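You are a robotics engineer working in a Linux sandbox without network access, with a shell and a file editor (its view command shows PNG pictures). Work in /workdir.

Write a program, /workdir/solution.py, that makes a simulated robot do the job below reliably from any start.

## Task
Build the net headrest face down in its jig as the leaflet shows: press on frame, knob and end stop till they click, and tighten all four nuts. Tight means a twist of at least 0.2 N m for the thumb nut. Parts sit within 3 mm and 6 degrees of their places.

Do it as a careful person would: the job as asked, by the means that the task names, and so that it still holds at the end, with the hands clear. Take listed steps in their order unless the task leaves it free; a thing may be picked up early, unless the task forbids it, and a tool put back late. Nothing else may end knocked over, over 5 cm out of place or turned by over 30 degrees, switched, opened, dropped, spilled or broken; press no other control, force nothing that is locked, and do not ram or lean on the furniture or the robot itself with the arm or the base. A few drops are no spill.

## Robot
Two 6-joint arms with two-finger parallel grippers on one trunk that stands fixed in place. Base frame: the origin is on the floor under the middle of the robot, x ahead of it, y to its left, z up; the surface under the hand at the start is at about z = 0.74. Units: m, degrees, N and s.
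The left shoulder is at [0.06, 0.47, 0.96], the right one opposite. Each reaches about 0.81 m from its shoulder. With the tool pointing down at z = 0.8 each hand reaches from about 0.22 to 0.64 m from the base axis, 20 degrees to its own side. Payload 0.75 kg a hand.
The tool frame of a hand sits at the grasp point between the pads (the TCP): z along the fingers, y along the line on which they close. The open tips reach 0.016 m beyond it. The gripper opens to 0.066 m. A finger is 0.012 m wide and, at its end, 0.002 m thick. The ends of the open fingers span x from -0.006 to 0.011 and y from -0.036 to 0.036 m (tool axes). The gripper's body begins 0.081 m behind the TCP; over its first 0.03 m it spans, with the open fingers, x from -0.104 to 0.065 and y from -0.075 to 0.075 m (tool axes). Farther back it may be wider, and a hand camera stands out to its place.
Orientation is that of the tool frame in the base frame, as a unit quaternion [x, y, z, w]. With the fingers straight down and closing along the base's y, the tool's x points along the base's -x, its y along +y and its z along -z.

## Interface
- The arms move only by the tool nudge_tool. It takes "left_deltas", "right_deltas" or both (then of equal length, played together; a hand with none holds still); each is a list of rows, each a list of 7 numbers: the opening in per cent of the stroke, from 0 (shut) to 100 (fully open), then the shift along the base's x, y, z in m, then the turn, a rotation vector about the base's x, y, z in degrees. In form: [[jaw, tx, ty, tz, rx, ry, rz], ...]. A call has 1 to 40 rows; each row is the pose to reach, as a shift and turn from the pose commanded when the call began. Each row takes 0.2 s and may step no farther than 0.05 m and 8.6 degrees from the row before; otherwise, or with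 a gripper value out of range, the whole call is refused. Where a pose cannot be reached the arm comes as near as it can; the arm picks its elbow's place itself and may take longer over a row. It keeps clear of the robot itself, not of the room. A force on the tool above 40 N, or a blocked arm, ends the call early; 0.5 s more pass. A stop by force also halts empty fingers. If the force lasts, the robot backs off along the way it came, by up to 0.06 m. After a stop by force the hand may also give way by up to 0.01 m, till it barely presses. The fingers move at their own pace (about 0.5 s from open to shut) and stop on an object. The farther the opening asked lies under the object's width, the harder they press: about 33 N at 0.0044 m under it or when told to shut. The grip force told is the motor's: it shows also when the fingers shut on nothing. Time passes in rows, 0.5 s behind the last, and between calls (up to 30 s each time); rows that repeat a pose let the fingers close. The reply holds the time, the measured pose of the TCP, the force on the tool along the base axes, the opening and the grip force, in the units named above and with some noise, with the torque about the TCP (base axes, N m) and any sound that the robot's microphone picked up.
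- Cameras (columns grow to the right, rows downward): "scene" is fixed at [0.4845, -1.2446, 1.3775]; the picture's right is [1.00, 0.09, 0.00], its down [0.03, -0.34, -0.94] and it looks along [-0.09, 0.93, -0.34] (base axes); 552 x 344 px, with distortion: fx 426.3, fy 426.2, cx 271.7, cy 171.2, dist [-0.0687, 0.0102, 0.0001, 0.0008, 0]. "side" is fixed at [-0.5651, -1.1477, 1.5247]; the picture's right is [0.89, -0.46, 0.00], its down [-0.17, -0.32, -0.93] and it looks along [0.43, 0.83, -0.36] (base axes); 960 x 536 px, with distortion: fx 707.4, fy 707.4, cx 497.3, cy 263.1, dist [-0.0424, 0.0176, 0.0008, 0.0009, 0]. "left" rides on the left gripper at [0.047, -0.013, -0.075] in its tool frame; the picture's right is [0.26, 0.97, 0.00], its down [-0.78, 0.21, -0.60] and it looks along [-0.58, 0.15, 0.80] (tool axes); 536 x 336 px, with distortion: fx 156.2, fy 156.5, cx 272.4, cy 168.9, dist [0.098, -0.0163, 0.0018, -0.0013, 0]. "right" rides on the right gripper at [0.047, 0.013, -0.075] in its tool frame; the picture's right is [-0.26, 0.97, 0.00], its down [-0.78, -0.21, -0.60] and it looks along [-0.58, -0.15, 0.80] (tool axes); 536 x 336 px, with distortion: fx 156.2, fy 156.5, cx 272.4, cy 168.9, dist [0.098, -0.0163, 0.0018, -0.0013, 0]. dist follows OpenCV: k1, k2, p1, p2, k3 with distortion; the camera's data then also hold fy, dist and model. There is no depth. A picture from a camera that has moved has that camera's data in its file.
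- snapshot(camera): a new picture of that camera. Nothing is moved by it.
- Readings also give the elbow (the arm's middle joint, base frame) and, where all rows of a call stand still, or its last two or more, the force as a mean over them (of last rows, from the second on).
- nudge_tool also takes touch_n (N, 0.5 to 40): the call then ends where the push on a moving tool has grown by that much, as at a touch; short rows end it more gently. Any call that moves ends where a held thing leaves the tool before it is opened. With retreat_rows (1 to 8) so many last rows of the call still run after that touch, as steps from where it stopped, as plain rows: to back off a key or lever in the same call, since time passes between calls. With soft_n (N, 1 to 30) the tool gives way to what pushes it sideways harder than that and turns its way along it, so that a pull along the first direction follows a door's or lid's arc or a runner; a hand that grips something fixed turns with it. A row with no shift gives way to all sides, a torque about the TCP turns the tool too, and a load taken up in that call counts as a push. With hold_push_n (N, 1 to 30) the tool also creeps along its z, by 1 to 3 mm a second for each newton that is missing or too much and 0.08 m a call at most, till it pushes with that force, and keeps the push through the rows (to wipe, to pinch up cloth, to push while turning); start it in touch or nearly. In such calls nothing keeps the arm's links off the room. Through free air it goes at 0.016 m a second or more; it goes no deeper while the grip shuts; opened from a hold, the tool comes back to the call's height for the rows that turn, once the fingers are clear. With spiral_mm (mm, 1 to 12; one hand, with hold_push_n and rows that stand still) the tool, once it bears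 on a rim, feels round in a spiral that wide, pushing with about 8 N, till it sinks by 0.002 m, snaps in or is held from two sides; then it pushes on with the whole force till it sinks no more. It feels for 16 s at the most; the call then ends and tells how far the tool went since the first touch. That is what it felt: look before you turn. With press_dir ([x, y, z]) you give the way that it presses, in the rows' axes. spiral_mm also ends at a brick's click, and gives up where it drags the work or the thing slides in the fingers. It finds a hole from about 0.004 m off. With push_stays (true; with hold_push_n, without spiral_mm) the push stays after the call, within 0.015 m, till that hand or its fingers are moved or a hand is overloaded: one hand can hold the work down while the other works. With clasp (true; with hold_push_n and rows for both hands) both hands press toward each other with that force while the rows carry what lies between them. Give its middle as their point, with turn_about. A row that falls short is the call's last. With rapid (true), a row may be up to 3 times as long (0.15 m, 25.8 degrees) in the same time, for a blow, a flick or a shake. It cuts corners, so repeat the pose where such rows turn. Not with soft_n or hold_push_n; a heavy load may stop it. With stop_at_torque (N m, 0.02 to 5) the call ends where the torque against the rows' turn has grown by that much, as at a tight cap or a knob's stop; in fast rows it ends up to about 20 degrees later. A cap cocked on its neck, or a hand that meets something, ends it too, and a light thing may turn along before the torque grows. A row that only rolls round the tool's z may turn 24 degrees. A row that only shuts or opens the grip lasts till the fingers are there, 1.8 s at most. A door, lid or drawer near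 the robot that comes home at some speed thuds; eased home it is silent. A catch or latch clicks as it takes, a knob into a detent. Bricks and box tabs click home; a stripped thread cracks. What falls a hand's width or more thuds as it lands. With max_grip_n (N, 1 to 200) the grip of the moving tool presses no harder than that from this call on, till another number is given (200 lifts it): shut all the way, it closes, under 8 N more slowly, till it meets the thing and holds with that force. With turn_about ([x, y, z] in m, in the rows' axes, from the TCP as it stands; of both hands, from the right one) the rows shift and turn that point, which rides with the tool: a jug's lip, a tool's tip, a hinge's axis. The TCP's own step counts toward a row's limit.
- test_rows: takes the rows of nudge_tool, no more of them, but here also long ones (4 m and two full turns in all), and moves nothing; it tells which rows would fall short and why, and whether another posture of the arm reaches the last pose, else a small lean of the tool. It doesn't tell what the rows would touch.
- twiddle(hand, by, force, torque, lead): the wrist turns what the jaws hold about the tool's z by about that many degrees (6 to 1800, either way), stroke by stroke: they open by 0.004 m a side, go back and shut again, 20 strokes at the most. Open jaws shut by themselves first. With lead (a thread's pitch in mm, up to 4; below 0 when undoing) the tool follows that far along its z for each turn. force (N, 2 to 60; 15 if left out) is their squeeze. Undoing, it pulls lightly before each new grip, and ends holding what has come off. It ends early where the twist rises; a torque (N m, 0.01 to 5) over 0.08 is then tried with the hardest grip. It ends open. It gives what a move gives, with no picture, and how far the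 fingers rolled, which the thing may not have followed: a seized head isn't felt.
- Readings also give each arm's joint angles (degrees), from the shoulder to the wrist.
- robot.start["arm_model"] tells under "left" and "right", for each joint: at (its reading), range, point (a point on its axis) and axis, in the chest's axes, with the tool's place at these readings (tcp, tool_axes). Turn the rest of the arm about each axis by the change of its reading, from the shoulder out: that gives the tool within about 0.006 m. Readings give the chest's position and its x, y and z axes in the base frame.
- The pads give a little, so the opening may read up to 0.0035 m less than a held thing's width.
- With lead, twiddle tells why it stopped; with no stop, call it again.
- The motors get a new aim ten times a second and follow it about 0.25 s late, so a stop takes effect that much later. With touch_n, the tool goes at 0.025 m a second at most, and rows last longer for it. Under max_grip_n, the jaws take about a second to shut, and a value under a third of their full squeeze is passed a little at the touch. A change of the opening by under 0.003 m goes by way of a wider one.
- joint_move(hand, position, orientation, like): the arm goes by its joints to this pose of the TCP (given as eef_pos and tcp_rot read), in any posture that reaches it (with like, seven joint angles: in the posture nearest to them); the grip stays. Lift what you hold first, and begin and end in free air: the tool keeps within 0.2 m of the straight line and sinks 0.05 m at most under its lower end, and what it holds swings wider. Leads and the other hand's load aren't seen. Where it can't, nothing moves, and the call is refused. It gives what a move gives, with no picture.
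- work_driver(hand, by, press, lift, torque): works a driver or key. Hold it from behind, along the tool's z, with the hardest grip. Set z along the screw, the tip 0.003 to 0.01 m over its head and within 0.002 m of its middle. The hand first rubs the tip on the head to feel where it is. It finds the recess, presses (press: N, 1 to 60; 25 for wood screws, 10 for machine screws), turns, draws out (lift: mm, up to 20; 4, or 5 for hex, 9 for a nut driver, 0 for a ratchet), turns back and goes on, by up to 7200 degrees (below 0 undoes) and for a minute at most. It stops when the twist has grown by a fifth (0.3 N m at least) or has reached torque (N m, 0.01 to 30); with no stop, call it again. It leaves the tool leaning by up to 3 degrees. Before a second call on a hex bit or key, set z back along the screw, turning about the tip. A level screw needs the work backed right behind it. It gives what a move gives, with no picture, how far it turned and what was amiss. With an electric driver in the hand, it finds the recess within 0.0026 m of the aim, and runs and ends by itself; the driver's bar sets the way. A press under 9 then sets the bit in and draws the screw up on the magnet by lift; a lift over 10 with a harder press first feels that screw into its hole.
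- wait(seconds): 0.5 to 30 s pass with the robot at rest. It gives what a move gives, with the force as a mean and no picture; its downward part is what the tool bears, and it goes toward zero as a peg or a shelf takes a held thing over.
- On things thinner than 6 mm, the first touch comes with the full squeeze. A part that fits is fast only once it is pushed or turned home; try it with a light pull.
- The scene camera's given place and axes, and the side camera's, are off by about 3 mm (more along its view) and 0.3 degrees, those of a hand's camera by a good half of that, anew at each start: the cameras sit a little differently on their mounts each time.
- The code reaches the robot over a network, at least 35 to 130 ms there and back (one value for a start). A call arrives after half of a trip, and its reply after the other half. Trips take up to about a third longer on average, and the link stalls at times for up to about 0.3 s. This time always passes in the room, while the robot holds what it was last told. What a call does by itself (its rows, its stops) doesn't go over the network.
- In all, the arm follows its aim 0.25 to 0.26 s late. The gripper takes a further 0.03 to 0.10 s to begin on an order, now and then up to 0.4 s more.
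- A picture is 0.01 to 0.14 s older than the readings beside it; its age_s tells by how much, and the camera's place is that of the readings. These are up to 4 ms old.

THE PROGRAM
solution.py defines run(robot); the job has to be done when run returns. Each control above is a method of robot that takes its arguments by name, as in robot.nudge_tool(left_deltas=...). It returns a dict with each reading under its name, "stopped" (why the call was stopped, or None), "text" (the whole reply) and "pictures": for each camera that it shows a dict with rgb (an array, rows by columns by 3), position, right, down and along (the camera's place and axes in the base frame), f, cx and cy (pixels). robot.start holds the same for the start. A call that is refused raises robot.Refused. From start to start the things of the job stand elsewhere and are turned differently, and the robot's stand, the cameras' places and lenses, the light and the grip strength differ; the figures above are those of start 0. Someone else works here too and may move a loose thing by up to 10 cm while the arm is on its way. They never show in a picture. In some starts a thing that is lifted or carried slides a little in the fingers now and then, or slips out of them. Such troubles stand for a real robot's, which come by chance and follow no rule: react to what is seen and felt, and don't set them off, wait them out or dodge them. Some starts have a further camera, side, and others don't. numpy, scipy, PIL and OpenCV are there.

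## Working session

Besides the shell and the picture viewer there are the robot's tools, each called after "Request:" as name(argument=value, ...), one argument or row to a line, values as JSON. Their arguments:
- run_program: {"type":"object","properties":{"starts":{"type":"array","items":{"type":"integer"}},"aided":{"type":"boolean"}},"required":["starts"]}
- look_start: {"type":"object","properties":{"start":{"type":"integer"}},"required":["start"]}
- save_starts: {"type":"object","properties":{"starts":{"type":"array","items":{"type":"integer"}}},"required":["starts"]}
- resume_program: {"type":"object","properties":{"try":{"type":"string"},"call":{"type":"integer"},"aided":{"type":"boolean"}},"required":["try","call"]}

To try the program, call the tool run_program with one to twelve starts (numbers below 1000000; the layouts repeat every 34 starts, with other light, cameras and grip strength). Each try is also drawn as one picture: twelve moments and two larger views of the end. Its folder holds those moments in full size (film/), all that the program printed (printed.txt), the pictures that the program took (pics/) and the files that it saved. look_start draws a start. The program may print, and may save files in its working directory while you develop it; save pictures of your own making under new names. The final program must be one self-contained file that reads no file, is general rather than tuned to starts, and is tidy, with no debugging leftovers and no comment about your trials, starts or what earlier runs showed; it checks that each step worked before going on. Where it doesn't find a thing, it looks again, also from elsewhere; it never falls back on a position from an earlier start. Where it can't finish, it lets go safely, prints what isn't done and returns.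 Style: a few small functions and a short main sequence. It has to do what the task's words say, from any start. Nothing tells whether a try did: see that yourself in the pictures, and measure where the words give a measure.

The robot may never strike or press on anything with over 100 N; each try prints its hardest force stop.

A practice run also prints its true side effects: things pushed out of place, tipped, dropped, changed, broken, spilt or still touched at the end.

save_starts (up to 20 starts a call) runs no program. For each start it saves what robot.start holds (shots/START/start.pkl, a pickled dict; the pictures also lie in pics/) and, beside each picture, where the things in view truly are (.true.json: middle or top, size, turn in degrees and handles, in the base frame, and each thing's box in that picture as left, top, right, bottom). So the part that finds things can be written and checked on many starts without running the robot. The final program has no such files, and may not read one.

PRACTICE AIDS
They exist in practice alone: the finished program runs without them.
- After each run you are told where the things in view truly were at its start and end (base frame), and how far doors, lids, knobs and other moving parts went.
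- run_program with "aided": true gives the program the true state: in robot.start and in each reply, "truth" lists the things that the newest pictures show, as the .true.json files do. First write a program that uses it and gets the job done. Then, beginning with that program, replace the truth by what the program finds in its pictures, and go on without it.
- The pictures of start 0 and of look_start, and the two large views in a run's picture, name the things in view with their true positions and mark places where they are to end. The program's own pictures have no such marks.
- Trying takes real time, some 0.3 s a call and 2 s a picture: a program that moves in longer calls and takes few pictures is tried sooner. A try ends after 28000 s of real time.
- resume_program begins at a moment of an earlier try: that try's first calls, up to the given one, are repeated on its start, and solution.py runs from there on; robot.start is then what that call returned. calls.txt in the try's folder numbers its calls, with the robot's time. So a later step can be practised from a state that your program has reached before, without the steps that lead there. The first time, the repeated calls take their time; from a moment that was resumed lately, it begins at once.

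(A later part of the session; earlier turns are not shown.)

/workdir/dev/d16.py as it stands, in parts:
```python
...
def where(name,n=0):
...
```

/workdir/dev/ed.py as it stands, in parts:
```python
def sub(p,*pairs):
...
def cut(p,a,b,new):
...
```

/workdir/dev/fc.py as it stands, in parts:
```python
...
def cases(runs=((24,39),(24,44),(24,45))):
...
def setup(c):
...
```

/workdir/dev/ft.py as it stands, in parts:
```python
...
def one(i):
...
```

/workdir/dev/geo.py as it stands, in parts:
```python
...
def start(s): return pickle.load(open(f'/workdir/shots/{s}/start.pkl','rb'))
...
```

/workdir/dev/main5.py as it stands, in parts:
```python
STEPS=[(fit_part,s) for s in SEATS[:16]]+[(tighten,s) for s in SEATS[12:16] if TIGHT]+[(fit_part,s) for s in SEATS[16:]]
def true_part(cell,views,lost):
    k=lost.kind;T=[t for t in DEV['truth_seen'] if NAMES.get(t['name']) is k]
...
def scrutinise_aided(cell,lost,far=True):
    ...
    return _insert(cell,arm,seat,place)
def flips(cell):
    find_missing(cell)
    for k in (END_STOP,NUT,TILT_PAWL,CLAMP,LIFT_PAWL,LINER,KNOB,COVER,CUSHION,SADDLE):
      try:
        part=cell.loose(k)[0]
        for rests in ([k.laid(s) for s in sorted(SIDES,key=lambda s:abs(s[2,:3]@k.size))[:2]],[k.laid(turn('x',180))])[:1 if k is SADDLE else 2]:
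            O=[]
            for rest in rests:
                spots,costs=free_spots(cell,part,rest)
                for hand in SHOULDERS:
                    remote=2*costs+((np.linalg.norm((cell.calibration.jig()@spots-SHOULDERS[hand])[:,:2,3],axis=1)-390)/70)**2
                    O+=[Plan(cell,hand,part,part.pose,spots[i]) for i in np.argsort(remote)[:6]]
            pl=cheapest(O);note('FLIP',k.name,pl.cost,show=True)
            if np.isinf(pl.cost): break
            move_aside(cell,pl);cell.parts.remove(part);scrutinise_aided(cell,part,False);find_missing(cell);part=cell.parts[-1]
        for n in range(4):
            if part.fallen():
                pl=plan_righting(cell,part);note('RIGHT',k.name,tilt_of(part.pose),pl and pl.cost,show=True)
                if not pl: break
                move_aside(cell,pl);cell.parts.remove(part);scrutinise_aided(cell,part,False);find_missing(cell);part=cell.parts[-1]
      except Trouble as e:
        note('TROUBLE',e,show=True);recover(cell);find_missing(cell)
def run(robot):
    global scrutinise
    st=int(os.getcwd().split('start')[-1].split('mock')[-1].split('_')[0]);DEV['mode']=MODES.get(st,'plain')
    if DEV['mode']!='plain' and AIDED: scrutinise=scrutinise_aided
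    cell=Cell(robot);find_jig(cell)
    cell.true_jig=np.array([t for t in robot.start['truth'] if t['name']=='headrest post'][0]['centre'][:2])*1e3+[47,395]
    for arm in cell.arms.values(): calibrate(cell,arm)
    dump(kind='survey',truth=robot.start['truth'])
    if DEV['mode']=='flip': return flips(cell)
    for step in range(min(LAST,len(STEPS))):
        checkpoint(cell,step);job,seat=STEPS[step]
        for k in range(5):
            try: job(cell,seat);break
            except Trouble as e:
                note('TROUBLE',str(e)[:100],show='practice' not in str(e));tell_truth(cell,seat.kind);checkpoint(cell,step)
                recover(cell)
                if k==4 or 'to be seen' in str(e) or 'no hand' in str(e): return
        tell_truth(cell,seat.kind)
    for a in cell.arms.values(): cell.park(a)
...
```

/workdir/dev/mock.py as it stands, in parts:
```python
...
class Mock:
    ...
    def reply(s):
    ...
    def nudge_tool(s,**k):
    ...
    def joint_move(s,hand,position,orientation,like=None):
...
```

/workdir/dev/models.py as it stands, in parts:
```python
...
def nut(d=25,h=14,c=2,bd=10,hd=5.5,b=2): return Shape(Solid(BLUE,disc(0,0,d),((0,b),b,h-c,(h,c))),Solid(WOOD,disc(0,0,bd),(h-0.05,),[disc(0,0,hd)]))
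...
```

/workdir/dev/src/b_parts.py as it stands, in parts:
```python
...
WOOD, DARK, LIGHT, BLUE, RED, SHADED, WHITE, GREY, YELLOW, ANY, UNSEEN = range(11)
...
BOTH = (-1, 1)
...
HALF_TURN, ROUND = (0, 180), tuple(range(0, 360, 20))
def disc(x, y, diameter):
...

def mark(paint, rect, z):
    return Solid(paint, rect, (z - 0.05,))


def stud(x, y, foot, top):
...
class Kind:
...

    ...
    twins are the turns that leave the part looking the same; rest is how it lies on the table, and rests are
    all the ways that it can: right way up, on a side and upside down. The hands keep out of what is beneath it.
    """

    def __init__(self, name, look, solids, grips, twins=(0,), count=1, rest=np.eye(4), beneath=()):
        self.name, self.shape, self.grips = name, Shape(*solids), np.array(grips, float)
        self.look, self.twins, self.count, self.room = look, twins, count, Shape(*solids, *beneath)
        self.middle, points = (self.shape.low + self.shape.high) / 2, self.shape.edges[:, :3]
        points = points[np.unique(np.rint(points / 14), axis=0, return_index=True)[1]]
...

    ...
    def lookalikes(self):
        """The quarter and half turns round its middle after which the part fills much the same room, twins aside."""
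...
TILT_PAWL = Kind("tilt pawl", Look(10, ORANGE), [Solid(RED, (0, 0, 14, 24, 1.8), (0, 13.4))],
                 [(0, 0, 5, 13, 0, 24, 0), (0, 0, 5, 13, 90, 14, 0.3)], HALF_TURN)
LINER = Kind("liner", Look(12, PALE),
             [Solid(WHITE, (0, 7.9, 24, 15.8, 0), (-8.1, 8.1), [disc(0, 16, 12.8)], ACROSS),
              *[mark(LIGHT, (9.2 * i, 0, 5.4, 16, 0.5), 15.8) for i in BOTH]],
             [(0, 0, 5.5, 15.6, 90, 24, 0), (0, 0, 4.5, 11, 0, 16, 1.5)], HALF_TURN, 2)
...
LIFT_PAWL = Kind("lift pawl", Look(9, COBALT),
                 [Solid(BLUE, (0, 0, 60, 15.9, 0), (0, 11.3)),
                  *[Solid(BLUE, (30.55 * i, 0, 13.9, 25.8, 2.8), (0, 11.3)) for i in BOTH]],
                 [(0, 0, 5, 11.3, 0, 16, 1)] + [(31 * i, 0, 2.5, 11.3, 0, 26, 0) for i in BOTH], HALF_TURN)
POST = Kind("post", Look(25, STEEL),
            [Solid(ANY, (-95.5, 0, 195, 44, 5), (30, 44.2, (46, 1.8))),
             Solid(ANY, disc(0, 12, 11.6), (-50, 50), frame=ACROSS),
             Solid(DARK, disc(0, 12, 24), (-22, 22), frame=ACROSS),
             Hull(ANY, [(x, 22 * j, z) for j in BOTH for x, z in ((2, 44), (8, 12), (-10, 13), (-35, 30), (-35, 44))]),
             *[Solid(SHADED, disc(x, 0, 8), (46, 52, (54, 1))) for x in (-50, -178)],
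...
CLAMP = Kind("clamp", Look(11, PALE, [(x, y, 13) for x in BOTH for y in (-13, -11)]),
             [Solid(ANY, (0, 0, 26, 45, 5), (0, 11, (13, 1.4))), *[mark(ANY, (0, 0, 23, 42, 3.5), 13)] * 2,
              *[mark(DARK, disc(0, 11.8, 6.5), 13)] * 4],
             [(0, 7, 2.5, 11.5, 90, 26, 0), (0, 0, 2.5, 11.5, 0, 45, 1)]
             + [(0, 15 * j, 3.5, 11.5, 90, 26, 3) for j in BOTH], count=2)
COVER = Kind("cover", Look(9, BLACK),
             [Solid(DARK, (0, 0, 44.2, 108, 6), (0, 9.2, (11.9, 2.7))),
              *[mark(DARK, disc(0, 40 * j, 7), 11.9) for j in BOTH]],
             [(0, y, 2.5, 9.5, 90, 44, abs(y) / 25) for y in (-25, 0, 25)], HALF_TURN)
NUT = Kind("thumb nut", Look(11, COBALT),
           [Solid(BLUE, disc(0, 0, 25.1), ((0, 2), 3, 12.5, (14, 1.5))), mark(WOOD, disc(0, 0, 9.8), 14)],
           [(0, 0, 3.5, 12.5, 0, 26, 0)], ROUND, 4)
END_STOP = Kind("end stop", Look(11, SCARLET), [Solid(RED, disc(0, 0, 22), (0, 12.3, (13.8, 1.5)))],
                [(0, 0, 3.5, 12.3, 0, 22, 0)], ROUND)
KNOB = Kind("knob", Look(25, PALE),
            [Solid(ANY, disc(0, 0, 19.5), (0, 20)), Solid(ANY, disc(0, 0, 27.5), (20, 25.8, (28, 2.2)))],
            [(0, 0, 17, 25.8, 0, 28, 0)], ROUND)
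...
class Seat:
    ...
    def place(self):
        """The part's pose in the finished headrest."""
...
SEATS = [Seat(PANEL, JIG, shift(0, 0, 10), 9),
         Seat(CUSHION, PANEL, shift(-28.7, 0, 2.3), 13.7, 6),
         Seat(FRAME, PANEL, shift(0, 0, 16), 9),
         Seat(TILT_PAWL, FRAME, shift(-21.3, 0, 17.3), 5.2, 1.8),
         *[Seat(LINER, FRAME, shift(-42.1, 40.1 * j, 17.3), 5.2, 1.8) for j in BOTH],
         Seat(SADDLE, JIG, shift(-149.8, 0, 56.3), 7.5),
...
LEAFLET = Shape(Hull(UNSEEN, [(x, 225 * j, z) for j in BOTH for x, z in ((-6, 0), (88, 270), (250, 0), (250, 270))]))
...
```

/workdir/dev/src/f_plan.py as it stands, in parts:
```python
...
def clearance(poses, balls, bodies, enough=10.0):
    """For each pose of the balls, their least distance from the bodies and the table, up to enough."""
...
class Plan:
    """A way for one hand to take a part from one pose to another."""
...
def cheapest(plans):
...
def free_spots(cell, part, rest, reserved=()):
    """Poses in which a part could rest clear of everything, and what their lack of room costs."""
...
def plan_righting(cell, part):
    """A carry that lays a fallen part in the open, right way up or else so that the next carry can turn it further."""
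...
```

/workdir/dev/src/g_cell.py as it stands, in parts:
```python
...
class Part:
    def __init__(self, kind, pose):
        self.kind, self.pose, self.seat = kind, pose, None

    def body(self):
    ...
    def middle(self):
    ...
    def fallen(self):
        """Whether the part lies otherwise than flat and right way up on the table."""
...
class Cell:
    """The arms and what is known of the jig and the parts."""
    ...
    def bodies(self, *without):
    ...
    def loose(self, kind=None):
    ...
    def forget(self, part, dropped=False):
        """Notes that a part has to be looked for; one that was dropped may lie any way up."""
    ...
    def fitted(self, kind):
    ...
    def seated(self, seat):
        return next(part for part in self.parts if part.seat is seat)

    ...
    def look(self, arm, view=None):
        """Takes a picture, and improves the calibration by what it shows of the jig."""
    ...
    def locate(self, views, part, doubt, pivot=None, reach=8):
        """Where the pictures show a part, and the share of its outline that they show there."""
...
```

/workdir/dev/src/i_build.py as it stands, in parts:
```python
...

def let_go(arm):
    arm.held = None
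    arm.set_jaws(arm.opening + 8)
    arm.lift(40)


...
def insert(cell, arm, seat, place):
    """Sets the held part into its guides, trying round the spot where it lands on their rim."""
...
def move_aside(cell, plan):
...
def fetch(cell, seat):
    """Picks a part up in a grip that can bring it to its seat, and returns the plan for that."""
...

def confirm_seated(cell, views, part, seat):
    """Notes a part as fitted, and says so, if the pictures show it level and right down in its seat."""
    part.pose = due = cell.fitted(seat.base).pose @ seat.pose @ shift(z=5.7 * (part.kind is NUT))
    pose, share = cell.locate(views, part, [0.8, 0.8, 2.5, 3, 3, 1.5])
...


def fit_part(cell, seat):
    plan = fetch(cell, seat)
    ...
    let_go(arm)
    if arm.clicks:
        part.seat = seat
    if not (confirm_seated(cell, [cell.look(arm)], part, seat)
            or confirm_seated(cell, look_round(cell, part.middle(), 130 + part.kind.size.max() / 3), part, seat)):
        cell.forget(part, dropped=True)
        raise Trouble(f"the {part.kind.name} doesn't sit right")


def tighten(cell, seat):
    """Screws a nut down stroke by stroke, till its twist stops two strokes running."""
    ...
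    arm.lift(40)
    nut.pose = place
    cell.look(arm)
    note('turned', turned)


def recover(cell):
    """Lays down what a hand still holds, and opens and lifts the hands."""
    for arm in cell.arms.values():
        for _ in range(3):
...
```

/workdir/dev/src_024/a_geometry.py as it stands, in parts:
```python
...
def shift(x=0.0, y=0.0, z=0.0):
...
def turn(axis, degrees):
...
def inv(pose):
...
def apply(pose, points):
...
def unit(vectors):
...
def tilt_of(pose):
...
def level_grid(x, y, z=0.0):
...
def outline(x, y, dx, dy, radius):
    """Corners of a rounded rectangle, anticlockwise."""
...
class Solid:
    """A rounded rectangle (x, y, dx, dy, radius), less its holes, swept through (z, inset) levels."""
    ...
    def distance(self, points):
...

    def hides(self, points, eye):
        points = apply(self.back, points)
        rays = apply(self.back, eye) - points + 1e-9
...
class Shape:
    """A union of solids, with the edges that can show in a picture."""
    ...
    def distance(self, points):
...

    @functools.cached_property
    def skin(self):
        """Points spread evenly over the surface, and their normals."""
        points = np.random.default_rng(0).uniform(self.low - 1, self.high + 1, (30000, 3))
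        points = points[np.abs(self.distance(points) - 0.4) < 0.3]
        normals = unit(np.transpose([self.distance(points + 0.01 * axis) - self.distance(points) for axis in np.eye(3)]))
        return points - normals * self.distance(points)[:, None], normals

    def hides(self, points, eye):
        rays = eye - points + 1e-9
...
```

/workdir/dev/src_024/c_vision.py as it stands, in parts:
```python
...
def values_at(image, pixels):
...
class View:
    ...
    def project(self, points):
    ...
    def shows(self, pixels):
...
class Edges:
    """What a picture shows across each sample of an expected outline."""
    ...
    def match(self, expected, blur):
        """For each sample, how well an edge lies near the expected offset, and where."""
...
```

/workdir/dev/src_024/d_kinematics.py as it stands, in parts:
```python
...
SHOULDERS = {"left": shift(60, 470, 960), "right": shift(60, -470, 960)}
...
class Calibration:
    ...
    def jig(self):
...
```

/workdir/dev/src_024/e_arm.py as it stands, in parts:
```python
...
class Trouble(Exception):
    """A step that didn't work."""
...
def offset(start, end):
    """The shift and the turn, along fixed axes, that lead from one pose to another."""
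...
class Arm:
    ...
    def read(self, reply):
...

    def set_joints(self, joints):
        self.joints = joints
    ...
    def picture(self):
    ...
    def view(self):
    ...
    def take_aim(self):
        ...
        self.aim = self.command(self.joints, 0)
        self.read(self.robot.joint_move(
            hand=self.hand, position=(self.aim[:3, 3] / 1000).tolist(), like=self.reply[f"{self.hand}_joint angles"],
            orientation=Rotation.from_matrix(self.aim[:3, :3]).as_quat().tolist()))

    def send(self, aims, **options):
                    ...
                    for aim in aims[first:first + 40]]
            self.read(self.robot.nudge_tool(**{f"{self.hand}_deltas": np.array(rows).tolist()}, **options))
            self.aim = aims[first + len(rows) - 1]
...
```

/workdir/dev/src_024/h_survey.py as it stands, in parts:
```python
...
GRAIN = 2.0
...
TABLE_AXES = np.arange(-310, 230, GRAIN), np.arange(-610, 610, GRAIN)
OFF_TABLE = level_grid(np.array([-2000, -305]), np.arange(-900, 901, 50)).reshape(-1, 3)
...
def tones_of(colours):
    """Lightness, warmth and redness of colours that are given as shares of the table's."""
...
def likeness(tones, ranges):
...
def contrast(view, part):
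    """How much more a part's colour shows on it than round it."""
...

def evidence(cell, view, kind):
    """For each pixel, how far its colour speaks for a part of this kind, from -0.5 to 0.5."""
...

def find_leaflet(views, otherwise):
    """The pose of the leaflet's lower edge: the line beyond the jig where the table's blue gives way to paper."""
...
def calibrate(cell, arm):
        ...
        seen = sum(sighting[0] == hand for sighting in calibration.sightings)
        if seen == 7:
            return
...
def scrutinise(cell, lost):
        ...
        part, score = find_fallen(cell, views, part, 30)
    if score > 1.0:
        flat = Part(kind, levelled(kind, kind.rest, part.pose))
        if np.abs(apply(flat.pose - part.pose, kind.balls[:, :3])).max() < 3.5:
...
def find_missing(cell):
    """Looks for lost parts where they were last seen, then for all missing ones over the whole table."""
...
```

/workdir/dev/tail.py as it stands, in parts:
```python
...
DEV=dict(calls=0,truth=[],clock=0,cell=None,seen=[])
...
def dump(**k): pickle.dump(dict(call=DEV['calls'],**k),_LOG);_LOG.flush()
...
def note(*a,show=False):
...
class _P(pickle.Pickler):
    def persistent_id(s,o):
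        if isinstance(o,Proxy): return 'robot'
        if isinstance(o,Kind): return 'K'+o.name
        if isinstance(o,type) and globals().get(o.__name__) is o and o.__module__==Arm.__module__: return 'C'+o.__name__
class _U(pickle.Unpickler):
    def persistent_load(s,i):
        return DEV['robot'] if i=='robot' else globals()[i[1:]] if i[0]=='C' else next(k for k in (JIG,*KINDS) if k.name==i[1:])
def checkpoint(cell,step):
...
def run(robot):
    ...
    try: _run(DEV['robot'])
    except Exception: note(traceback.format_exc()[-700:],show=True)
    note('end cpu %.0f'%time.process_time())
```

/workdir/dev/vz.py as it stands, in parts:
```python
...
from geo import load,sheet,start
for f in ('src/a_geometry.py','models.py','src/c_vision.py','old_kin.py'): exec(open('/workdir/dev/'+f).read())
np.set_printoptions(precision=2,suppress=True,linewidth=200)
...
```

View /workdir/dev/m.png

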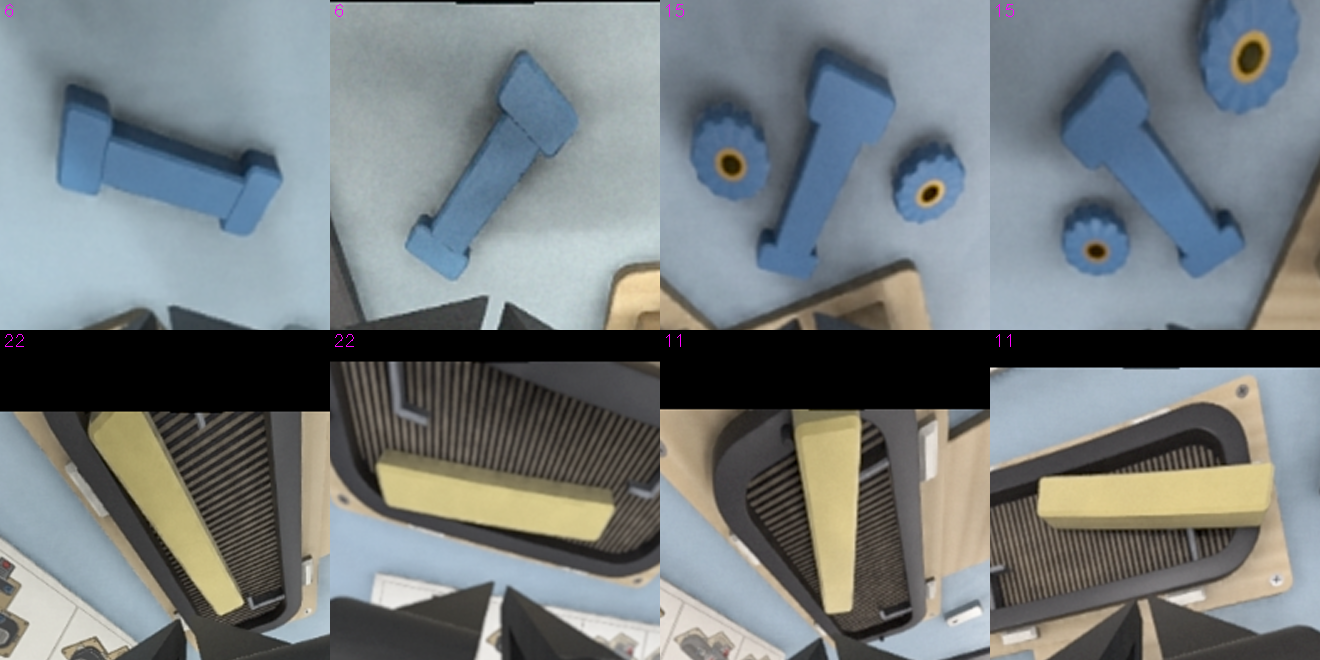

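```bash
cd /workdir/dev; cat > e1.py <<'E'
from ed import *
cut('src/h_survey.py','def evidence(','def find_leaflet(','''class Evidence:
    """The colours and edges in a picture that speak for a kind of part, with those of the known things left out."""

    def __init__(self, cell, view, kind):
        self.view, self.kind, bodies = view, kind, cell.bodies()
        like = likeness(tones_of(view.rgb / view.table_colour), kind.look.tones).astype(np.float32)
        pieces = [apply(pose, piece[:, :3]) for shape, pose in [*bodies, (LEAFLET, cell.leaflet)]
                  for piece in shape.pieces if len(piece)]
        unclaimed = view.free > 0
        for piece in sorted([*pieces, OFF_TABLE], key=lambda piece: -piece[:, 2].max()):
            region = view.region(piece, 3) & unclaimed
            unclaimed &= ~region
            if like[region].sum() > 0.3 * region.sum():
                like[region] = like[region].clip(0, 0.48)
        like[view.free == 0] = 0.35
        self.colour = cv2.GaussianBlur(like, (5, 5), 1) - 0.5
        known = [view.outline(*body, bodies)[:, :6] for body in bodies if view.shows(view.project(body[1][:3, 3]))]
        self.edges = self.edge_maps(np.vstack([np.zeros((0, 6)), *known]))

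    def headings(self, points, directions):
        """The pixels of edge samples, and which of eight directions they run in."""
        pixels = self.view.project(points)
        along = self.view.project(points + directions) - pixels
        return pixels, np.rint(np.arctan2(along[..., 1], along[..., 0]) * 8 / np.pi).astype(int) % 8

    def edge_maps(self, known):
        """For each of the eight directions, how far each pixel is from an edge that runs that way and isn't known."""
        image, maps = np.log(cv2.GaussianBlur(self.view.rgb, (5, 5), 0.9) + 15), []
        dx, dy = (np.int16(100 * cv2.Sobel(image, -1, *order)) for order in ((1, 0), (0, 1)))
        found = (cv2.Canny(dx, dy, 14, 28, L2gradient=True) > 0) & (self.view.free > 0)
        heading = np.angle(np.square(dy - 1j * dx).sum(2))
        pixels, headings = self.headings(known[:, :3], known[:, 3:])
        for k in range(8):
            empty = np.uint8(~found | (np.cos(heading - k * np.pi / 4) < 0.77))
            for x, y in np.rint(pixels[(headings - k + 1) % 8 < 3]).astype(int).tolist():
                cv2.circle(empty, (x, y), 2, 1, -1)
            clutter = cv2.blur(np.float32(1 - empty), (15, 15))
            maps.append(cv2.distanceTransform(empty, cv2.DIST_L2, 3) + 30 * (clutter - 0.15).clip(0))
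        return np.hstack(maps)

    def rate(self, poses, blur):
        """How well a part in each pose would cover the colours and lie on the edges."""
        eyes, shape = apply(inv(poses), self.view.pose[None, :3, 3]), self.kind.shape
        points, normals = (skin[:50] for skin in shape.skin)
        facing = (unit(eyes - points) * normals).sum(2).clip(0) * (poses[:, 2, :3] @ normals.T + 0.3).clip(0)
        covered = (facing * values_at(self.colour, self.view.project(apply(poses, points)))).mean(1)
        rays = unit(eyes - shape.rims[:, :3])
        first, second = (rays * shape.rims[:, 6:9]).sum(2), (rays * shape.rims[:, 9:12]).sum(2)
        which, rim = np.nonzero(first * second < 0)
        points, directions = np.einsum("nij,nkj->kni", poses[which, :3, :3], shape.rims[rim, :6].reshape(-1, 2, 3))
        pixels, headings = self.headings(points + poses[which, :3, 3], directions)
        pixels[:, 0] = pixels[:, 0].clip(0, self.colour.shape[1] - 1) + self.colour.shape[1] * headings
        near = np.exp(-values_at(self.edges, pixels) / blur)
        return COL * covered + np.bincount(which, near, len(poses)) / (np.bincount(which, None, len(poses)) + 5)


def height_map(cell):
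    """The height of the known things over a grid on the table, pins and studs left out."""
    grid = level_grid(*TABLE_AXES)
    heights = np.zeros(grid.shape[:2], np.float32)
    for shape, pose in cell.bodies():
        corners = apply(pose, shape.edges[:, :3])
        over = ((grid > corners.min(0)) & (grid < corners.max(0)))[..., :2].all(2)
        for z in np.arange(corners[:, 2].min() + 1.5, corners[:, 2].max(), 2):
            inside = shape.distance(apply(inv(pose), grid[over] + [0, 0, z])) < 0
            heights[over] = np.maximum(heights[over], inside * (z + 1))
    return cv2.morphologyEx(heights, cv2.MORPH_OPEN, np.ones((5, 5)))


def tumble(cell, views, lost, radius):
    """Poses near a lost part's, any way up, in which it would best explain the pictures; the best come first."""
    def dropped(poses):
        points = apply(poses, [*kind.shape.rims[:, :3], *kind.shape.skin[0][:40]])
        below = values_at(heights.T, (points[..., :2] - [axis[0] for axis in TABLE_AXES]) / GRAIN)
        return shift(z=(below - points[..., 2]).max(1)) @ poses

    def shaken(poses, length, angle):
        turns, middles = shift(np.zeros(len(poses))), apply(poses, kind.middle[None])[:, 0].T
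        spins = random.normal(size=(len(poses), 3)) * (random.random((len(poses), 3)) < 0.5)
        turns[:, :3, :3] = Rotation.from_rotvec(angle * spins, degrees=True).as_matrix()
        return dropped(shift(*middles + length * random.normal(size=middles.shape)) @ turns @ shift(*-middles) @ poses)

    kind, heights, random = lost.kind, height_map(cell), np.random.default_rng(0)
    pictures = [Evidence(cell, view, kind) for view in views]
    rests = np.array([kind.rest] * 3 + [rest for rests in kind.rests for rest in rests])
    spots = lost.middle()[:2, None] + random.uniform(-radius, radius, (2, 9000)) * np.linspace(0.3, 1, 9000)
    poses = shift(*spots) @ turn("z", random.uniform(0, 360, 9000)) @ random.choice(rests, 9000)
    poses = np.vstack([shaken(poses, 0, 8), shaken(np.array([lost.pose] * 3000), radius / 8, 18)])
    for count, steps, blur in ((600, 12, 7), (200, 20, 4), (80, 25, 2.5)):
        scores = sum(picture.rate(poses, blur) for picture in pictures)
        poses, scores = poses[np.argsort(-scores)[:count]], -np.sort(-scores)[:count]
        for _ in range(steps):
            moved = shaken(poses, 0.7 * blur, 25 * blur / kind.size.max() ** 0.5)
            tried = sum(picture.rate(moved, blur) for picture in pictures)
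            poses, scores = np.where((tried > scores)[:, None, None], moved, poses), np.maximum(tried, scores)
    return poses[np.argsort(-scores)]


def settle(cell, views, kind, pose):
    """The part that the pictures show near a pose, and how well they show it, up to 2."""
    part = Part(kind, pose)
    for doubt, reach in ((2.5, 8), (1.0, 4)):
        part.pose, share = cell.locate(views, part, np.repeat([doubt, doubt * 20 / kind.size.max() ** 0.5], 3), reach=reach)
    points = np.pad([*kind.shape.edges[::3, :3], *kind.shape.skin[0][:200]], ((0, 0), (0, 1)))
    afloat = abs(clearance(part.pose, points, cell.bodies(), 30))
    return part, share + np.mean([contrast(view, part) for view in views]) - 0.04 * max(afloat - 1.5, 0)


def find_fallen(cell, views, lost, radius):
    """The part, and its score, that the pictures best show within radius of a lost one."""
    kind, poses = lost.kind, [lost.pose]
    for pose in tumble(cell, views, lost, radius):
        if len(poses) < 8 and np.abs(apply(np.array(poses) - pose, kind.balls[:, :3])).max((1, 2)).min() > 8:
            poses.append(pose)
    best, _ = max((settle(cell, views, kind, pose) for pose in poses), key=lambda found: found[1])
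    found = [settle(cell, views, kind, best.pose @ flip) for flip in kind.lookalikes()]
    note('fallen', kind.name, *[f"{tilt_of(p.pose):.0f}:{s:.2f}" for p, s in found], best.middle())
    return max(found, key=lambda found: found[1])

COL=4

''')
sub('src/a_geometry.py',('''    def hides(self, points, eye):
        rays = eye''','''    @functools.cached_property
    def rims(self):
        """A few samples of the sharper edges."""
        edges = self.edges[self.edges[:, 13] != UNSEEN]
        weights = edges[:, 12] * np.arccos((edges[:, 6:9] * edges[:, 9:12]).sum(1).clip(0, 1))
        return edges[np.searchsorted(np.cumsum(weights), np.linspace(0.005, 0.995, 100) * weights.sum())]

    def hides(self, points, eye):
        rays = eye'''))
E
python e1.py; export OMP_NUM_THREADS=1 OPENBLAS_NUM_THREADS=1; time python ft.py
```

```text
 0 net panel  t  0 far 1.86/1.72 d  7 e122 | near 1.87/1.72 e121 t179 10+7s  NEAR
 1 net panel  t  0 far 1.47/1.47 d  1 e  2 | near 1.24/1.24 e  0 t  0 9+7s  
 2 cushion    t  4 far 1.63/1.63 d  1 e  2 | near 1.73/1.73 e  1 t  4 7+7s  
 3 frame      t 20 far 1.28/1.28 d  0 e  1 | near 1.27/1.27 e  0 t 20 11+9s  
 4 liner      t  0 far 1.60/1.60 d  1 e  1 | near 1.49/1.49 e  0 t  2 7+7s  
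 5 saddle     t  0 far 1.64/1.63 d  1 e  1 | near 1.60/1.58 e  0 t  0 7+6s  
 6 lift pawl  t180 far 1.77/1.77 d  1 e  1 | near 1.59/1.58 e 28 t  1 7+6s  NEAR
 7 clamp      t  0 far 1.20/1.20 d  2 e  3 | near 1.11/1.11 e  1 t  7 9+8s  
 8 cover      t 37 far 0.94/0.93 d  1 e  2 | near 1.16/1.16 e  0 t 38 7+6s  
 9 thumb nut  t180 far 1.54/1.52 d  0 e  1 | near 1.39/1.39 e  0 t179 6+6s  
10 thumb nut  t 90 far 1.42/1.41 d  0 e 24 | near 1.40/1.40 e  0 t 88 6+5s  
11 cushion    t  6 far 1.81/1.81 d  1 e  1 | near 1.77/1.77 e  0 t  6 8+6s  
12 frame      t 16 far 1.30/1.30 d  0 e  1 | near 1.28/1.28 e  1 t 16 12+8s  
13 liner      t  0 far 1.77/1.77 d  1 e  1 | near 1.78/1.78 e  0 t  1 8+7s  
14 saddle     t 94 far 1.47/1.47 d  0 e  0 | near 1.40/1.40 e  0 t 94 8+7s  
15 lift pawl  t  0 far 1.76/1.76 d  0 e  0 | near 1.75/1.75 e  0 t  2 8+8s  
16 post       t  9 far 1.53/1.53 d  1 e  2 | near 1.62/1.62 e  0 t  9 9+7s  
17 clamp      t 21 far 1.07/1.07 d  2 e  4 | near 1.52/1.52 e  2 t 27 10+8s  
18 cover      t  0 far 1.30/1.30 d  0 e  3 | near 1.65/1.65 e  0 t  1 8+7s  
19 thumb nut  t180 far 0.10/1.30 d297 e305 | near 1.37/1.36 e  0 t179 7+7s FAR 
20 thumb nut  t180 far 0.15/1.00 d188 e190 | near 1.42/1.42 e  0 t179 8+8s FAR 
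21 end stop   t  0 far 1.67/1.67 d  1 e  1 | near 1.73/1.71 e  0 t  2 7+7s  
22 cushion    t180 far 1.73/1.69 d  4 e 34 | near 1.82/1.78 e 34 t  2 10+7s  NEAR
23 frame      t  5 far 1.25/1.25 d  1 e  1 | near 1.27/1.27 e  1 t  6 12+8s  
24 liner      t  0 far 1.45/1.46 d  1 e  1 | near 1.66/1.66 e  0 t  1 9+7s  
25 liner      t  0 far 1.50/1.51 d  2 e  3 | near 1.60/1.60 e  0 t  2 7+6s  
26 saddle     t  0 far 1.36/1.36 d  1 e  1 | near 1.35/1.35 e  0 t  0 8+6s  
27 lift pawl  t  0 far 1.40/1.40 d  1 e  2 | near 1.50/1.50 e  0 t  2 6+6s  
real	3m42.224s
user	6m19.902s
sys	0m18.581s
```

```bash
cd /workdir/dev
cat > tl.py <<'E'
from fc import *
def tellshare(cell,views,part,tell,blur=1):
    S=[Edges(v,r,3) for v in views for r in [v.outline(tell,part.pose,[*cell.bodies()])] if len(r)>3]
    if not S: return 0
    w=np.hstack([e.weight for e in S]);f=np.hstack([e.match(0*e.weight,blur)[0] for e in S]).clip(0,1)
    return (w*f).sum()/w.sum()
def sets(k,dist=90):
    FL=shift(*k.middle)@turn('y' if k is CLAMP else 'x',180)@shift(*-k.middle);A=[];Bq=[]
    for c in C:
        cell,kk,far,near=setup(c)
        if kk is k and (c['t']['tilt']>150 or c['t']['tilt']<30): (A if c['t']['tilt']>150 else Bq).append((cell,near,settle(cell,near,k,c['pose']@(np.eye(4) if c['t']['tilt']>150 else FL)),settle(cell,near,k,c['pose']@(FL if c['t']['tilt']>150 else np.eye(4)))))
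        for p in cell.loose(k):
            if np.linalg.norm(p.middle()-apply(c['pose'],kk.middle))<dist and not p.fallen() and len(Bq)<12:
                c2=setup(c)[0];c2.parts=[q for q in cell.parts if q is not p];Bq.append((c2,near,settle(c2,near,k,p.pose@FL),settle(c2,near,k,p.pose)))
    print(k.name,'flipped-upright score: truly flipped',np.array([a[2][1]-a[3][1] for a in A]),'upright',np.array([a[2][1]-a[3][1] for a in Bq]))
    return A,Bq
def test(S,name,tell,i=2): print(name,*[np.array([tellshare(a[0],a[1],a[i][0],tell) for a in s]) for s in S])
UP=turn('x',180)
if __name__=='__main__':
    S=sets(NUT,110)
    for d in (16,17,18,19):
      for pn,paint in (('light',LIGHT),): test(S,f'{d} {pn}',Shape(Solid(paint,disc(0,0,d),(-.05,),frame=UP)))
    S=sets(LIFT_PAWL,150)
    for x in (23,23.6,24.4):
      for pn,paint in (('light',LIGHT),('any',ANY)):
        t=Shape(*[Solid(paint,((x+7)*i,0,14,14,0),(-.05,),frame=UP) for i in BOTH]);t.edges=t.edges[abs(t.edges[:,0])<x+.1];test(S,f'{x} {pn}',t)
E
python tl.py
```

```text
thumb nut flipped-upright score: truly flipped [0.08 0.06 0.12] upright [ 0.03  0.02  0.07  0.01 -0.11  0.02  0.02  0.15  0.03  0.07]
16 light [0.45 0.42 0.43] [0.07 0.01 0.03 0.23 0.16 0.06 0.03 0.   0.   0.  ]
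17 light [0.55 0.48 0.46] [0.05 0.01 0.02 0.25 0.13 0.06 0.02 0.   0.   0.  ]
18 light [0.51 0.43 0.37] [0.06 0.01 0.05 0.21 0.13 0.05 0.02 0.   0.   0.  ]
19 light [0.33 0.29 0.2 ] [0.02 0.01 0.07 0.1  0.14 0.06 0.02 0.   0.   0.  ]
lift pawl flipped-upright score: truly flipped [-0.01] upright [ 0.   -0.01 -0.   -0.01]
23 light [0.16] [0.03 0.03 0.04 0.06]
23 any [0.48] [0.31 0.06 0.14 0.15]
23.6 light [0.28] [0.03 0.03 0.06 0.09]
23.6 any [0.55] [0.31 0.06 0.14 0.17]
24.4 light [0.49] [0.02 0.02 0.08 0.1 ]
24.4 any [0.67] [0.24 0.05 0.16 0.18]
```

```bash
cd /workdir/dev; cat > e1.py <<'E'
from ed import *
sub('src/h_survey.py',("return COL * covered","return 4 * covered"),("\nCOL=4\n\n","\n\n"),
('''def find_fallen(''','''def plausibility(cell, views, part):
    """What speaks for or against the way up that a part lies: its tell-tale edges, and that large parts seldom flip."""
    worth = (0.03 + part.kind.size.max() / 2000) * (part.pose[2, 2] - 1)
    outlines = [(view, view.outline(part.kind.tell, part.pose, [part.body(), *cell.bodies()]))
                for view in views if part.kind.tell]
    seen = [Edges(view, rows, 3) for view, rows in outlines if len(rows) > 3]
    found = sum(edges.weight @ (edges.match(0 * edges.weight, 1)[0].clip(0, 1) - 0.3) for edges in seen)
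    return worth + np.clip(3 * found / sum((edges.weight.sum() for edges in seen), 8), -0.25, 0.25)


def find_fallen('''),
('''{s:.2f}" for p, s in found], best.middle())
    return max(found, key=lambda found: found[1])''','''{s:.2f}{plausibility(cell, views, p):+.2f}" for p, s in found], best.middle())
    return max(found, key=lambda found: found[1] + plausibility(cell, views, found[0]))'''),
("""    if score > 1.0:
        flat""","""    if score > 0.95:
        flat"""))
sub('src/b_parts.py',("rest=np.eye(4), beneath=()):","rest=np.eye(4), beneath=(), tell=()):"),
("        self.middle, points =","        self.tell = Shape(*tell) if tell else None\n        self.middle, points ="),
("The hands keep out of what is beneath it.\n","The hands keep out of what is beneath it,\n    and tell holds faint edges by which its two faces can be told apart.\n"),
('''def mark(paint, rect, z):
    return Solid(paint, rect, (z - 0.05,))
''','''def mark(paint, rect, z):
    """A flat patch on top of a part or, at a height of zero, on its underside."""
    return Solid(paint, rect, (z - 0.05,), frame=turn("y", 0 if z else 180))
'''),
("mark(WOOD, disc(0, 0, 9.8), 14)],\n           [(0, 0, 3.5, 12.5, 0, 26, 0)], ROUND, 4)",
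 "*[mark(WOOD, disc(0, 0, 9.8), z) for z in (0, 14)]],\n           [(0, 0, 3.5, 12.5, 0, 26, 0)], ROUND, 4, tell=[mark(LIGHT, disc(0, 0, 17), 0)])"),
("for i in BOTH], HALF_TURN)\nPOST","for i in BOTH], HALF_TURN,\n                 tell=[mark(DARK, (23.9 * i, 0, 1.2, 14, 0), 0) for i in BOTH])\nPOST"))
sub('src/e_arm.py',('''        self.read(self.robot.joint_move(
            hand=self.hand, position=(self.aim[:3, 3] / 1000).tolist(), like=self.reply[f"{self.hand}_joint angles"],
            orientation=Rotation.from_matrix(self.aim[:3, :3]).as_quat().tolist()))
''','''        self.call(self.robot.joint_move, hand=self.hand, like=self.reply[f"{self.hand}_joint angles"],
                  position=(self.aim[:3, 3] / 1000).tolist(),
                  orientation=Rotation.from_matrix(self.aim[:3, :3]).as_quat().tolist())
'''),
('''            self.read(self.robot.nudge_tool(**{f"{self.hand}_deltas": np.array(rows).tolist()}, **options))''',
'''            self.call(self.robot.nudge_tool, **{f"{self.hand}_deltas": np.array(rows).tolist()}, **options)'''),
('''    def set_joints(''','''    def call(self, control, **arguments):
        try:
            self.read(control(**arguments))
        except self.robot.Refused as refusal:
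            raise Trouble(f"a move of the {self.hand} arm was refused ({refusal})") from None

    def set_joints('''))
sub('src/i_build.py',("def confirm_seated(cell, views, part, seat):","def confirm_seated(cell, views, part, seat, proud):"),
("shift(z=5.7 * (part.kind is NUT))","shift(z=proud)"),
('''def fit_part(''','''def sits_right(cell, arm, part, seat, proud=0.0):
    """Looks whether a part sits in its seat, standing proud by so much: from where the hand is, or else all round."""
    return (confirm_seated(cell, [cell.look(arm)], part, seat, proud)
            or confirm_seated(cell, look_round(cell, part.middle(), 130 + part.kind.size.max() / 3), part, seat, proud))


def fit_part('''),
('''    if arm.clicks:
        part.seat = seat
    if not (confirm_seated(cell, [cell.look(arm)], part, seat)
            or confirm_seated(cell, look_round(cell, part.middle(), 130 + part.kind.size.max() / 3), part, seat)):
''','''    if arm.clicks:
        part.seat = seat
    if not sits_right(cell, arm, part, seat, 5.7 * (part.kind is NUT)):
'''),
('''    nut.pose = place
    cell.look(arm)
    note('turned', turned)
''','''    note('turned', turned)
    nut.seat = None
    if not sits_right(cell, arm, nut, seat):
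        nut.seat = seat
        raise Trouble("a thumb nut is stiff before it is down")
'''))
open('/workdir/dev/src/j_main.py','w').write('''# ---------------------------------------------------------------- the job

STEPS = [*[(fit_part, seat) for seat in SEATS if seat.base is not POST],
         *[(tighten, seat) for seat in SEATS if seat.kind is NUT],
         *[(fit_part, seat) for seat in SEATS if seat.base is POST]]


def persist(cell, job, *what):
    """Does a job, and begins it afresh, a few times over, where it goes wrong."""
    for _ in range(8):
        try:
            return job(cell, *what)
        except (Trouble, ValueError) as trouble:
            print(f"Trying again: {trouble}")
            recover(cell)
    raise Trouble("a step keeps going wrong")


def run(robot):
    cell, to_do = Cell(robot), list(STEPS)
    try:
        persist(cell, find_jig)
        for arm in cell.arms.values():
            persist(cell, calibrate, arm)
        while to_do:
            persist(cell, *to_do[0])
            to_do.pop(0)
    except Trouble:
        print("Not done:", ", ".join(f"{'tighten' if job is tighten else 'fit'} {seat.kind.name}" for job, seat in to_do))
    for arm in cell.arms.values():
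        with contextlib.suppress(Trouble):
            persist(cell, Cell.park, arm)
''')
sub('src/h_survey.py',("        if seen == 7:","        if seen >= 7:"))
s=open('/workdir/dev/main5.py').read()
s=s[s.index('def true_part'):s.index('def flips')]+'''def flips(cell):
    find_missing(cell)
    for k in (END_STOP,TILT_PAWL,CLAMP,LINER,COVER,KNOB,LIFT_PAWL):
      try:
        part=cell.loose(k)[0]
        for rests in (sorted(k.rests[1],key=lambda s:abs(s[2,:3]@k.size))[:2],k.rests[2]):
            O=[]
            for rest in rests:
                spots,costs=free_spots(cell,part,rest)
                for hand in SHOULDERS:
                    remote=2*costs+((np.linalg.norm((cell.calibration.jig()@spots-SHOULDERS[hand])[:,:2,3],axis=1)-390)/70)**2
                    O+=[Plan(cell,hand,part,part.pose,spots[i]) for i in np.argsort(remote)[:6]]
            pl=cheapest(O);note('FLIP',k.name,pl.cost)
            if np.isinf(pl.cost): break
            move_aside(cell,pl);scrutinise_aided(cell,part,False);find_missing(cell);part=cell.parts[-1]
        for n in range(4):
            if part.fallen():
                pl=plan_righting(cell,part);note('RIGHT',k.name,tilt_of(part.pose),pl and pl.cost)
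                if not pl: break
                move_aside(cell,pl)
                if part in cell.parts: cell.parts.remove(part)
                scrutinise_aided(cell,part,False);find_missing(cell);part=cell.parts[-1]
      except Trouble as e:
        note('TROUBLE',e,show=True);recover(cell);find_missing(cell)
if not TIGHT: STEPS=[s for s in STEPS if s[0] is not tighten]
import builtins
def print(*a):
    s=' '.join(map(str,a))
    if s.startswith(('Trying','Not done')):
        note('TROUBLE',s[:110].replace('Trying again: ',''),show='practice' not in s);cell=DEV['cell']
        if sys.exc_info()[0] is not Trouble: note(traceback.format_exc()[-600:],show=True)
        if 'seat' in DEV: tell_truth(cell,DEV['seat'].kind);checkpoint(cell,DEV['step'])
        DEV['bad']=DEV.get('bad',0)+('to be seen' in s)+('no hand' in s)/2
        if DEV['bad']>=1: raise KeyError('dev stop')
    else: builtins.print(s)
_persist=persist;_scrutinise=scrutinise;_look_round=look_round
def look_round(cell,*a):
    V=_look_round(cell,*a);DEV['rounds']=DEV.get('rounds',[])[-1:]+[V];return V
def scrutinise(cell,lost):
    if DEV['mode']!='plain' and AIDED: return scrutinise_aided(cell,lost)
    before=list(cell.parts);DEV['rounds']=[];_scrutinise(cell,lost);new=cell.parts[len(before):];A,V=DEV['rounds'][0],DEV['rounds'][-1]
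    dump(kind='case',name=lost.kind.name,far=[(v.call,v.pose) for v in A],near=[(v.call,v.pose) for v in V],lost=lost.pose,pose=(new or [lost])[0].pose,t=dict(tilt=-1-(not new)),parts=[(q.kind.name,q.pose,bool(q.seat)) for q in before],leaflet=cell.leaflet,values=cell.calibration.values);tell_truth(cell,lost.kind)
def persist(cell,job,*what):
    DEV['cell']=cell
    if job is find_jig:
        st=int(os.getcwd().split('start')[-1].split('mock')[-1].split('_')[0]);DEV['mode']=MODES.get(st,'plain');T=DEV['robot'].start.get('truth')
        if T: cell.true_jig=np.array([t for t in T if t['name']=='headrest post'][0]['centre'][:2])*1e3+[47,395];dump(kind='survey',truth=T)
    if (job,*what) in STEPS:
        if DEV['mode']=='flip': flips(cell);raise KeyError('flips done')
        DEV['seat'],DEV['step']=what[0],STEPS.index((job,*what));checkpoint(cell,DEV['step'])
    _persist(cell,job,*what)
    if (job,*what) in STEPS: tell_truth(cell,what[0].kind)
    if (job,*what)==STEPS[-1]: note('ALL DONE',show=True)
'''
open('/workdir/dev/main6.py','w').write(s)
sub('tail.py',("    except Exception: note(","    except KeyError as e: note(traceback.format_exc()[-500:] if 'dev' not in str(e) and 'flips' not in str(e) else e,show=True)\n    except Exception: note("),
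("        if isinstance(o,Proxy): return 'robot'\n","        if isinstance(o,Proxy): return 'robot'\n        if isinstance(o,Seat): return 'S%d'%SEATS.index(o)\n"),
("if i=='robot' else ","if i=='robot' else SEATS[int(i[1:])] if i[0]=='S' else "))
E
python e1.py; export OMP_NUM_THREADS=1 OPENBLAS_NUM_THREADS=1; python ft.py "[0,6,9,10,15,19,27,20]"; cat > q.py <<'E'
from tl import *
for k,d in ((NUT,110),(LIFT_PAWL,150)):
    for s in sets(k,d): print(np.array([a[2][1]+plausibility(a[0],a[1],a[2][0])-a[3][1]-plausibility(a[0],a[1],a[3][0]) for a in s]))
E
python q.py; ./mk.sh main6.py "TIGHT=1;AIDED=1;MODES={3:'flip'}"; (python mock.py 1 > a.txt 2>&1 & python mock.py 3 > b.txt 2>&1; wait); cat a.txt b.txt | cut -c1-200
```

```text
 0 net panel  t  0 far 1.72/1.72 d  1 e  1 | near 1.72/1.72 e  0 t  1 9+8s  
 6 lift pawl  t180 far 1.77/1.77 d  1 e 28 | near 1.58/1.58 e  0 t179 6+6s  
 9 thumb nut  t180 far 1.36/1.45 d  2 e 23 | near 1.31/1.29 e  0 t179 6+6s  
10 thumb nut  t 90 far 1.40/1.40 d  1 e  1 | near 1.37/1.38 e  0 t 88 6+6s  
15 lift pawl  t  0 far 1.76/1.76 d  0 e  0 | near 1.75/1.75 e  0 t  2 7+6s  
19 thumb nut  t180 far -0.03/1.23 d288 e290 | near 1.32/1.30 e  0 t180 6+5s FAR 
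27 lift pawl  t  0 far 1.40/1.40 d  1 e  2 | near 1.50/1.50 e  0 t  2 7+5s  
20 thumb nut  t180 far 0.16/0.87 d346 e354 | near 1.32/1.32 e  0 t179 6+6s FAR 
thumb nut flipped-upright score: truly flipped [-0.01  0.    0.02] upright [-0.03 -0.05  0.06 -0.1  -0.07 -0.06 -0.06 -0.03  0.03 -0.01]
[0.15 0.17 0.19]
[-0.37 -0.38 -0.27 -0.4  -0.41 -0.39 -0.4  -0.36 -0.05 -0.35]
lift pawl flipped-upright score: truly flipped [-0.01] upright [ 0.   -0.01 -0.   -0.01]
[0.1]
[-0.38 -0.4  -0.39 -0.4 ]
787 1821s ALL DONE
mock 1 done at 1828 s, cpu 53
673 1404s 'flips done'
mock 3 done at 1404 s, cpu 134
```

```bash
cd /workdir/dev; cat > e1.py <<'E'
from ed import *
cut('src/i_build.py','def confirm_seated(','def fit_part(','''def sits_right(cell, arm, part, proud=0.0):
    """Whether a part is level and in its seat, proud by so much, as seen from where the hand is or else from all round."""
    def shown_by(views):
        part.pose = due = cell.fitted(part.seat.base).pose @ part.seat.pose @ shift(z=proud)
        pose, share = cell.locate(views, part, [0.8, 0.8, 2.5, 3, 3, 1.5])
        error = offset(due @ shift(*part.kind.middle), pose @ shift(*part.kind.middle))
        note('rest', error, share)
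        part.pose, _ = cell.locate(views, part, [1, 1, 0.01, 0.01, 0.01, 1])
        return share > 0.4 and error[2] < 2.8 and np.hypot(*error[:2]) < 3 and np.abs(error[3:]).max() < 5

    return shown_by([cell.look(arm)]) or shown_by(look_round(cell, part.middle(), 130 + part.kind.size.max() / 3))


''')
sub('src/i_build.py',('''    let_go(arm)
    if arm.clicks:
        part.seat = seat
    if not sits_right(cell, arm, part, seat, 5.7 * (part.kind is NUT)):
''','''    part.seat = seat
    let_go(arm)
    if not sits_right(cell, arm, part, 5.7 * (part.kind is NUT)) and not arm.clicks:
'''),
('''    nut.seat = None
    if not sits_right(cell, arm, nut, seat):
        nut.seat = seat
''','''    if not sits_right(cell, arm, nut):
'''))
cut('src/i_build.py','def fit_part(','def tighten(','''def bring(cell, seat):
    """Brings a part to its seat and leaves it there."""
    plan = fetch(cell, seat)
    arm, part = cell.arms[plan.hand], plan.part
    arm.clicks = 0
    try:
        insert(cell, arm, seat, seat.pose @ inv(seat.place()) @ plan.goal)
    except Trouble:
        if not arm.clicks:
            raise
    part.seat, part.fitter, part.clicked = seat, arm, arm.clicks > 0
    let_go(arm)
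    return part


def fit_part(cell, seat):
    part = cell.seated(seat) or bring(cell, seat)
    if not sits_right(cell, part.fitter, part, 5.7 * (part.kind is NUT)) and not part.clicked:
        cell.forget(part, dropped=True)
        raise Trouble(f"the {part.kind.name} doesn't sit right")


''')
sub('src/g_cell.py',("return next(part for part in self.parts if part.seat is seat)","return next((part for part in self.parts if part.seat is seat), None)"),
("        self.kind, self.pose, self.seat = kind, pose, None\n","        self.kind, self.pose = kind, pose\n        self.seat, self.fitter, self.clicked = None, None, False\n"))
E
python e1.py; ./mk.sh main6.py "TIGHT=1;AIDED=1;MODES={40:'flip',46:'flip'}"; (python mock.py 2 > a.txt 2>&1 & python mock.py 31 > b.txt 2>&1; wait); cat a.txt b.txt | cut -c1-200
```

```text
r thumb nut 18 gap 8 at 0 jump 7 t 0.16 [ 30  58  85 113 125 137 137 137 137 124 112  99  87  74  62  53  30  30  30] tilt 2
871 1797s ALL DONE
mock 2 done at 1804 s, cpu 66
817 1864s ALL DONE
mock 31 done at 1871 s, cpu 63
```

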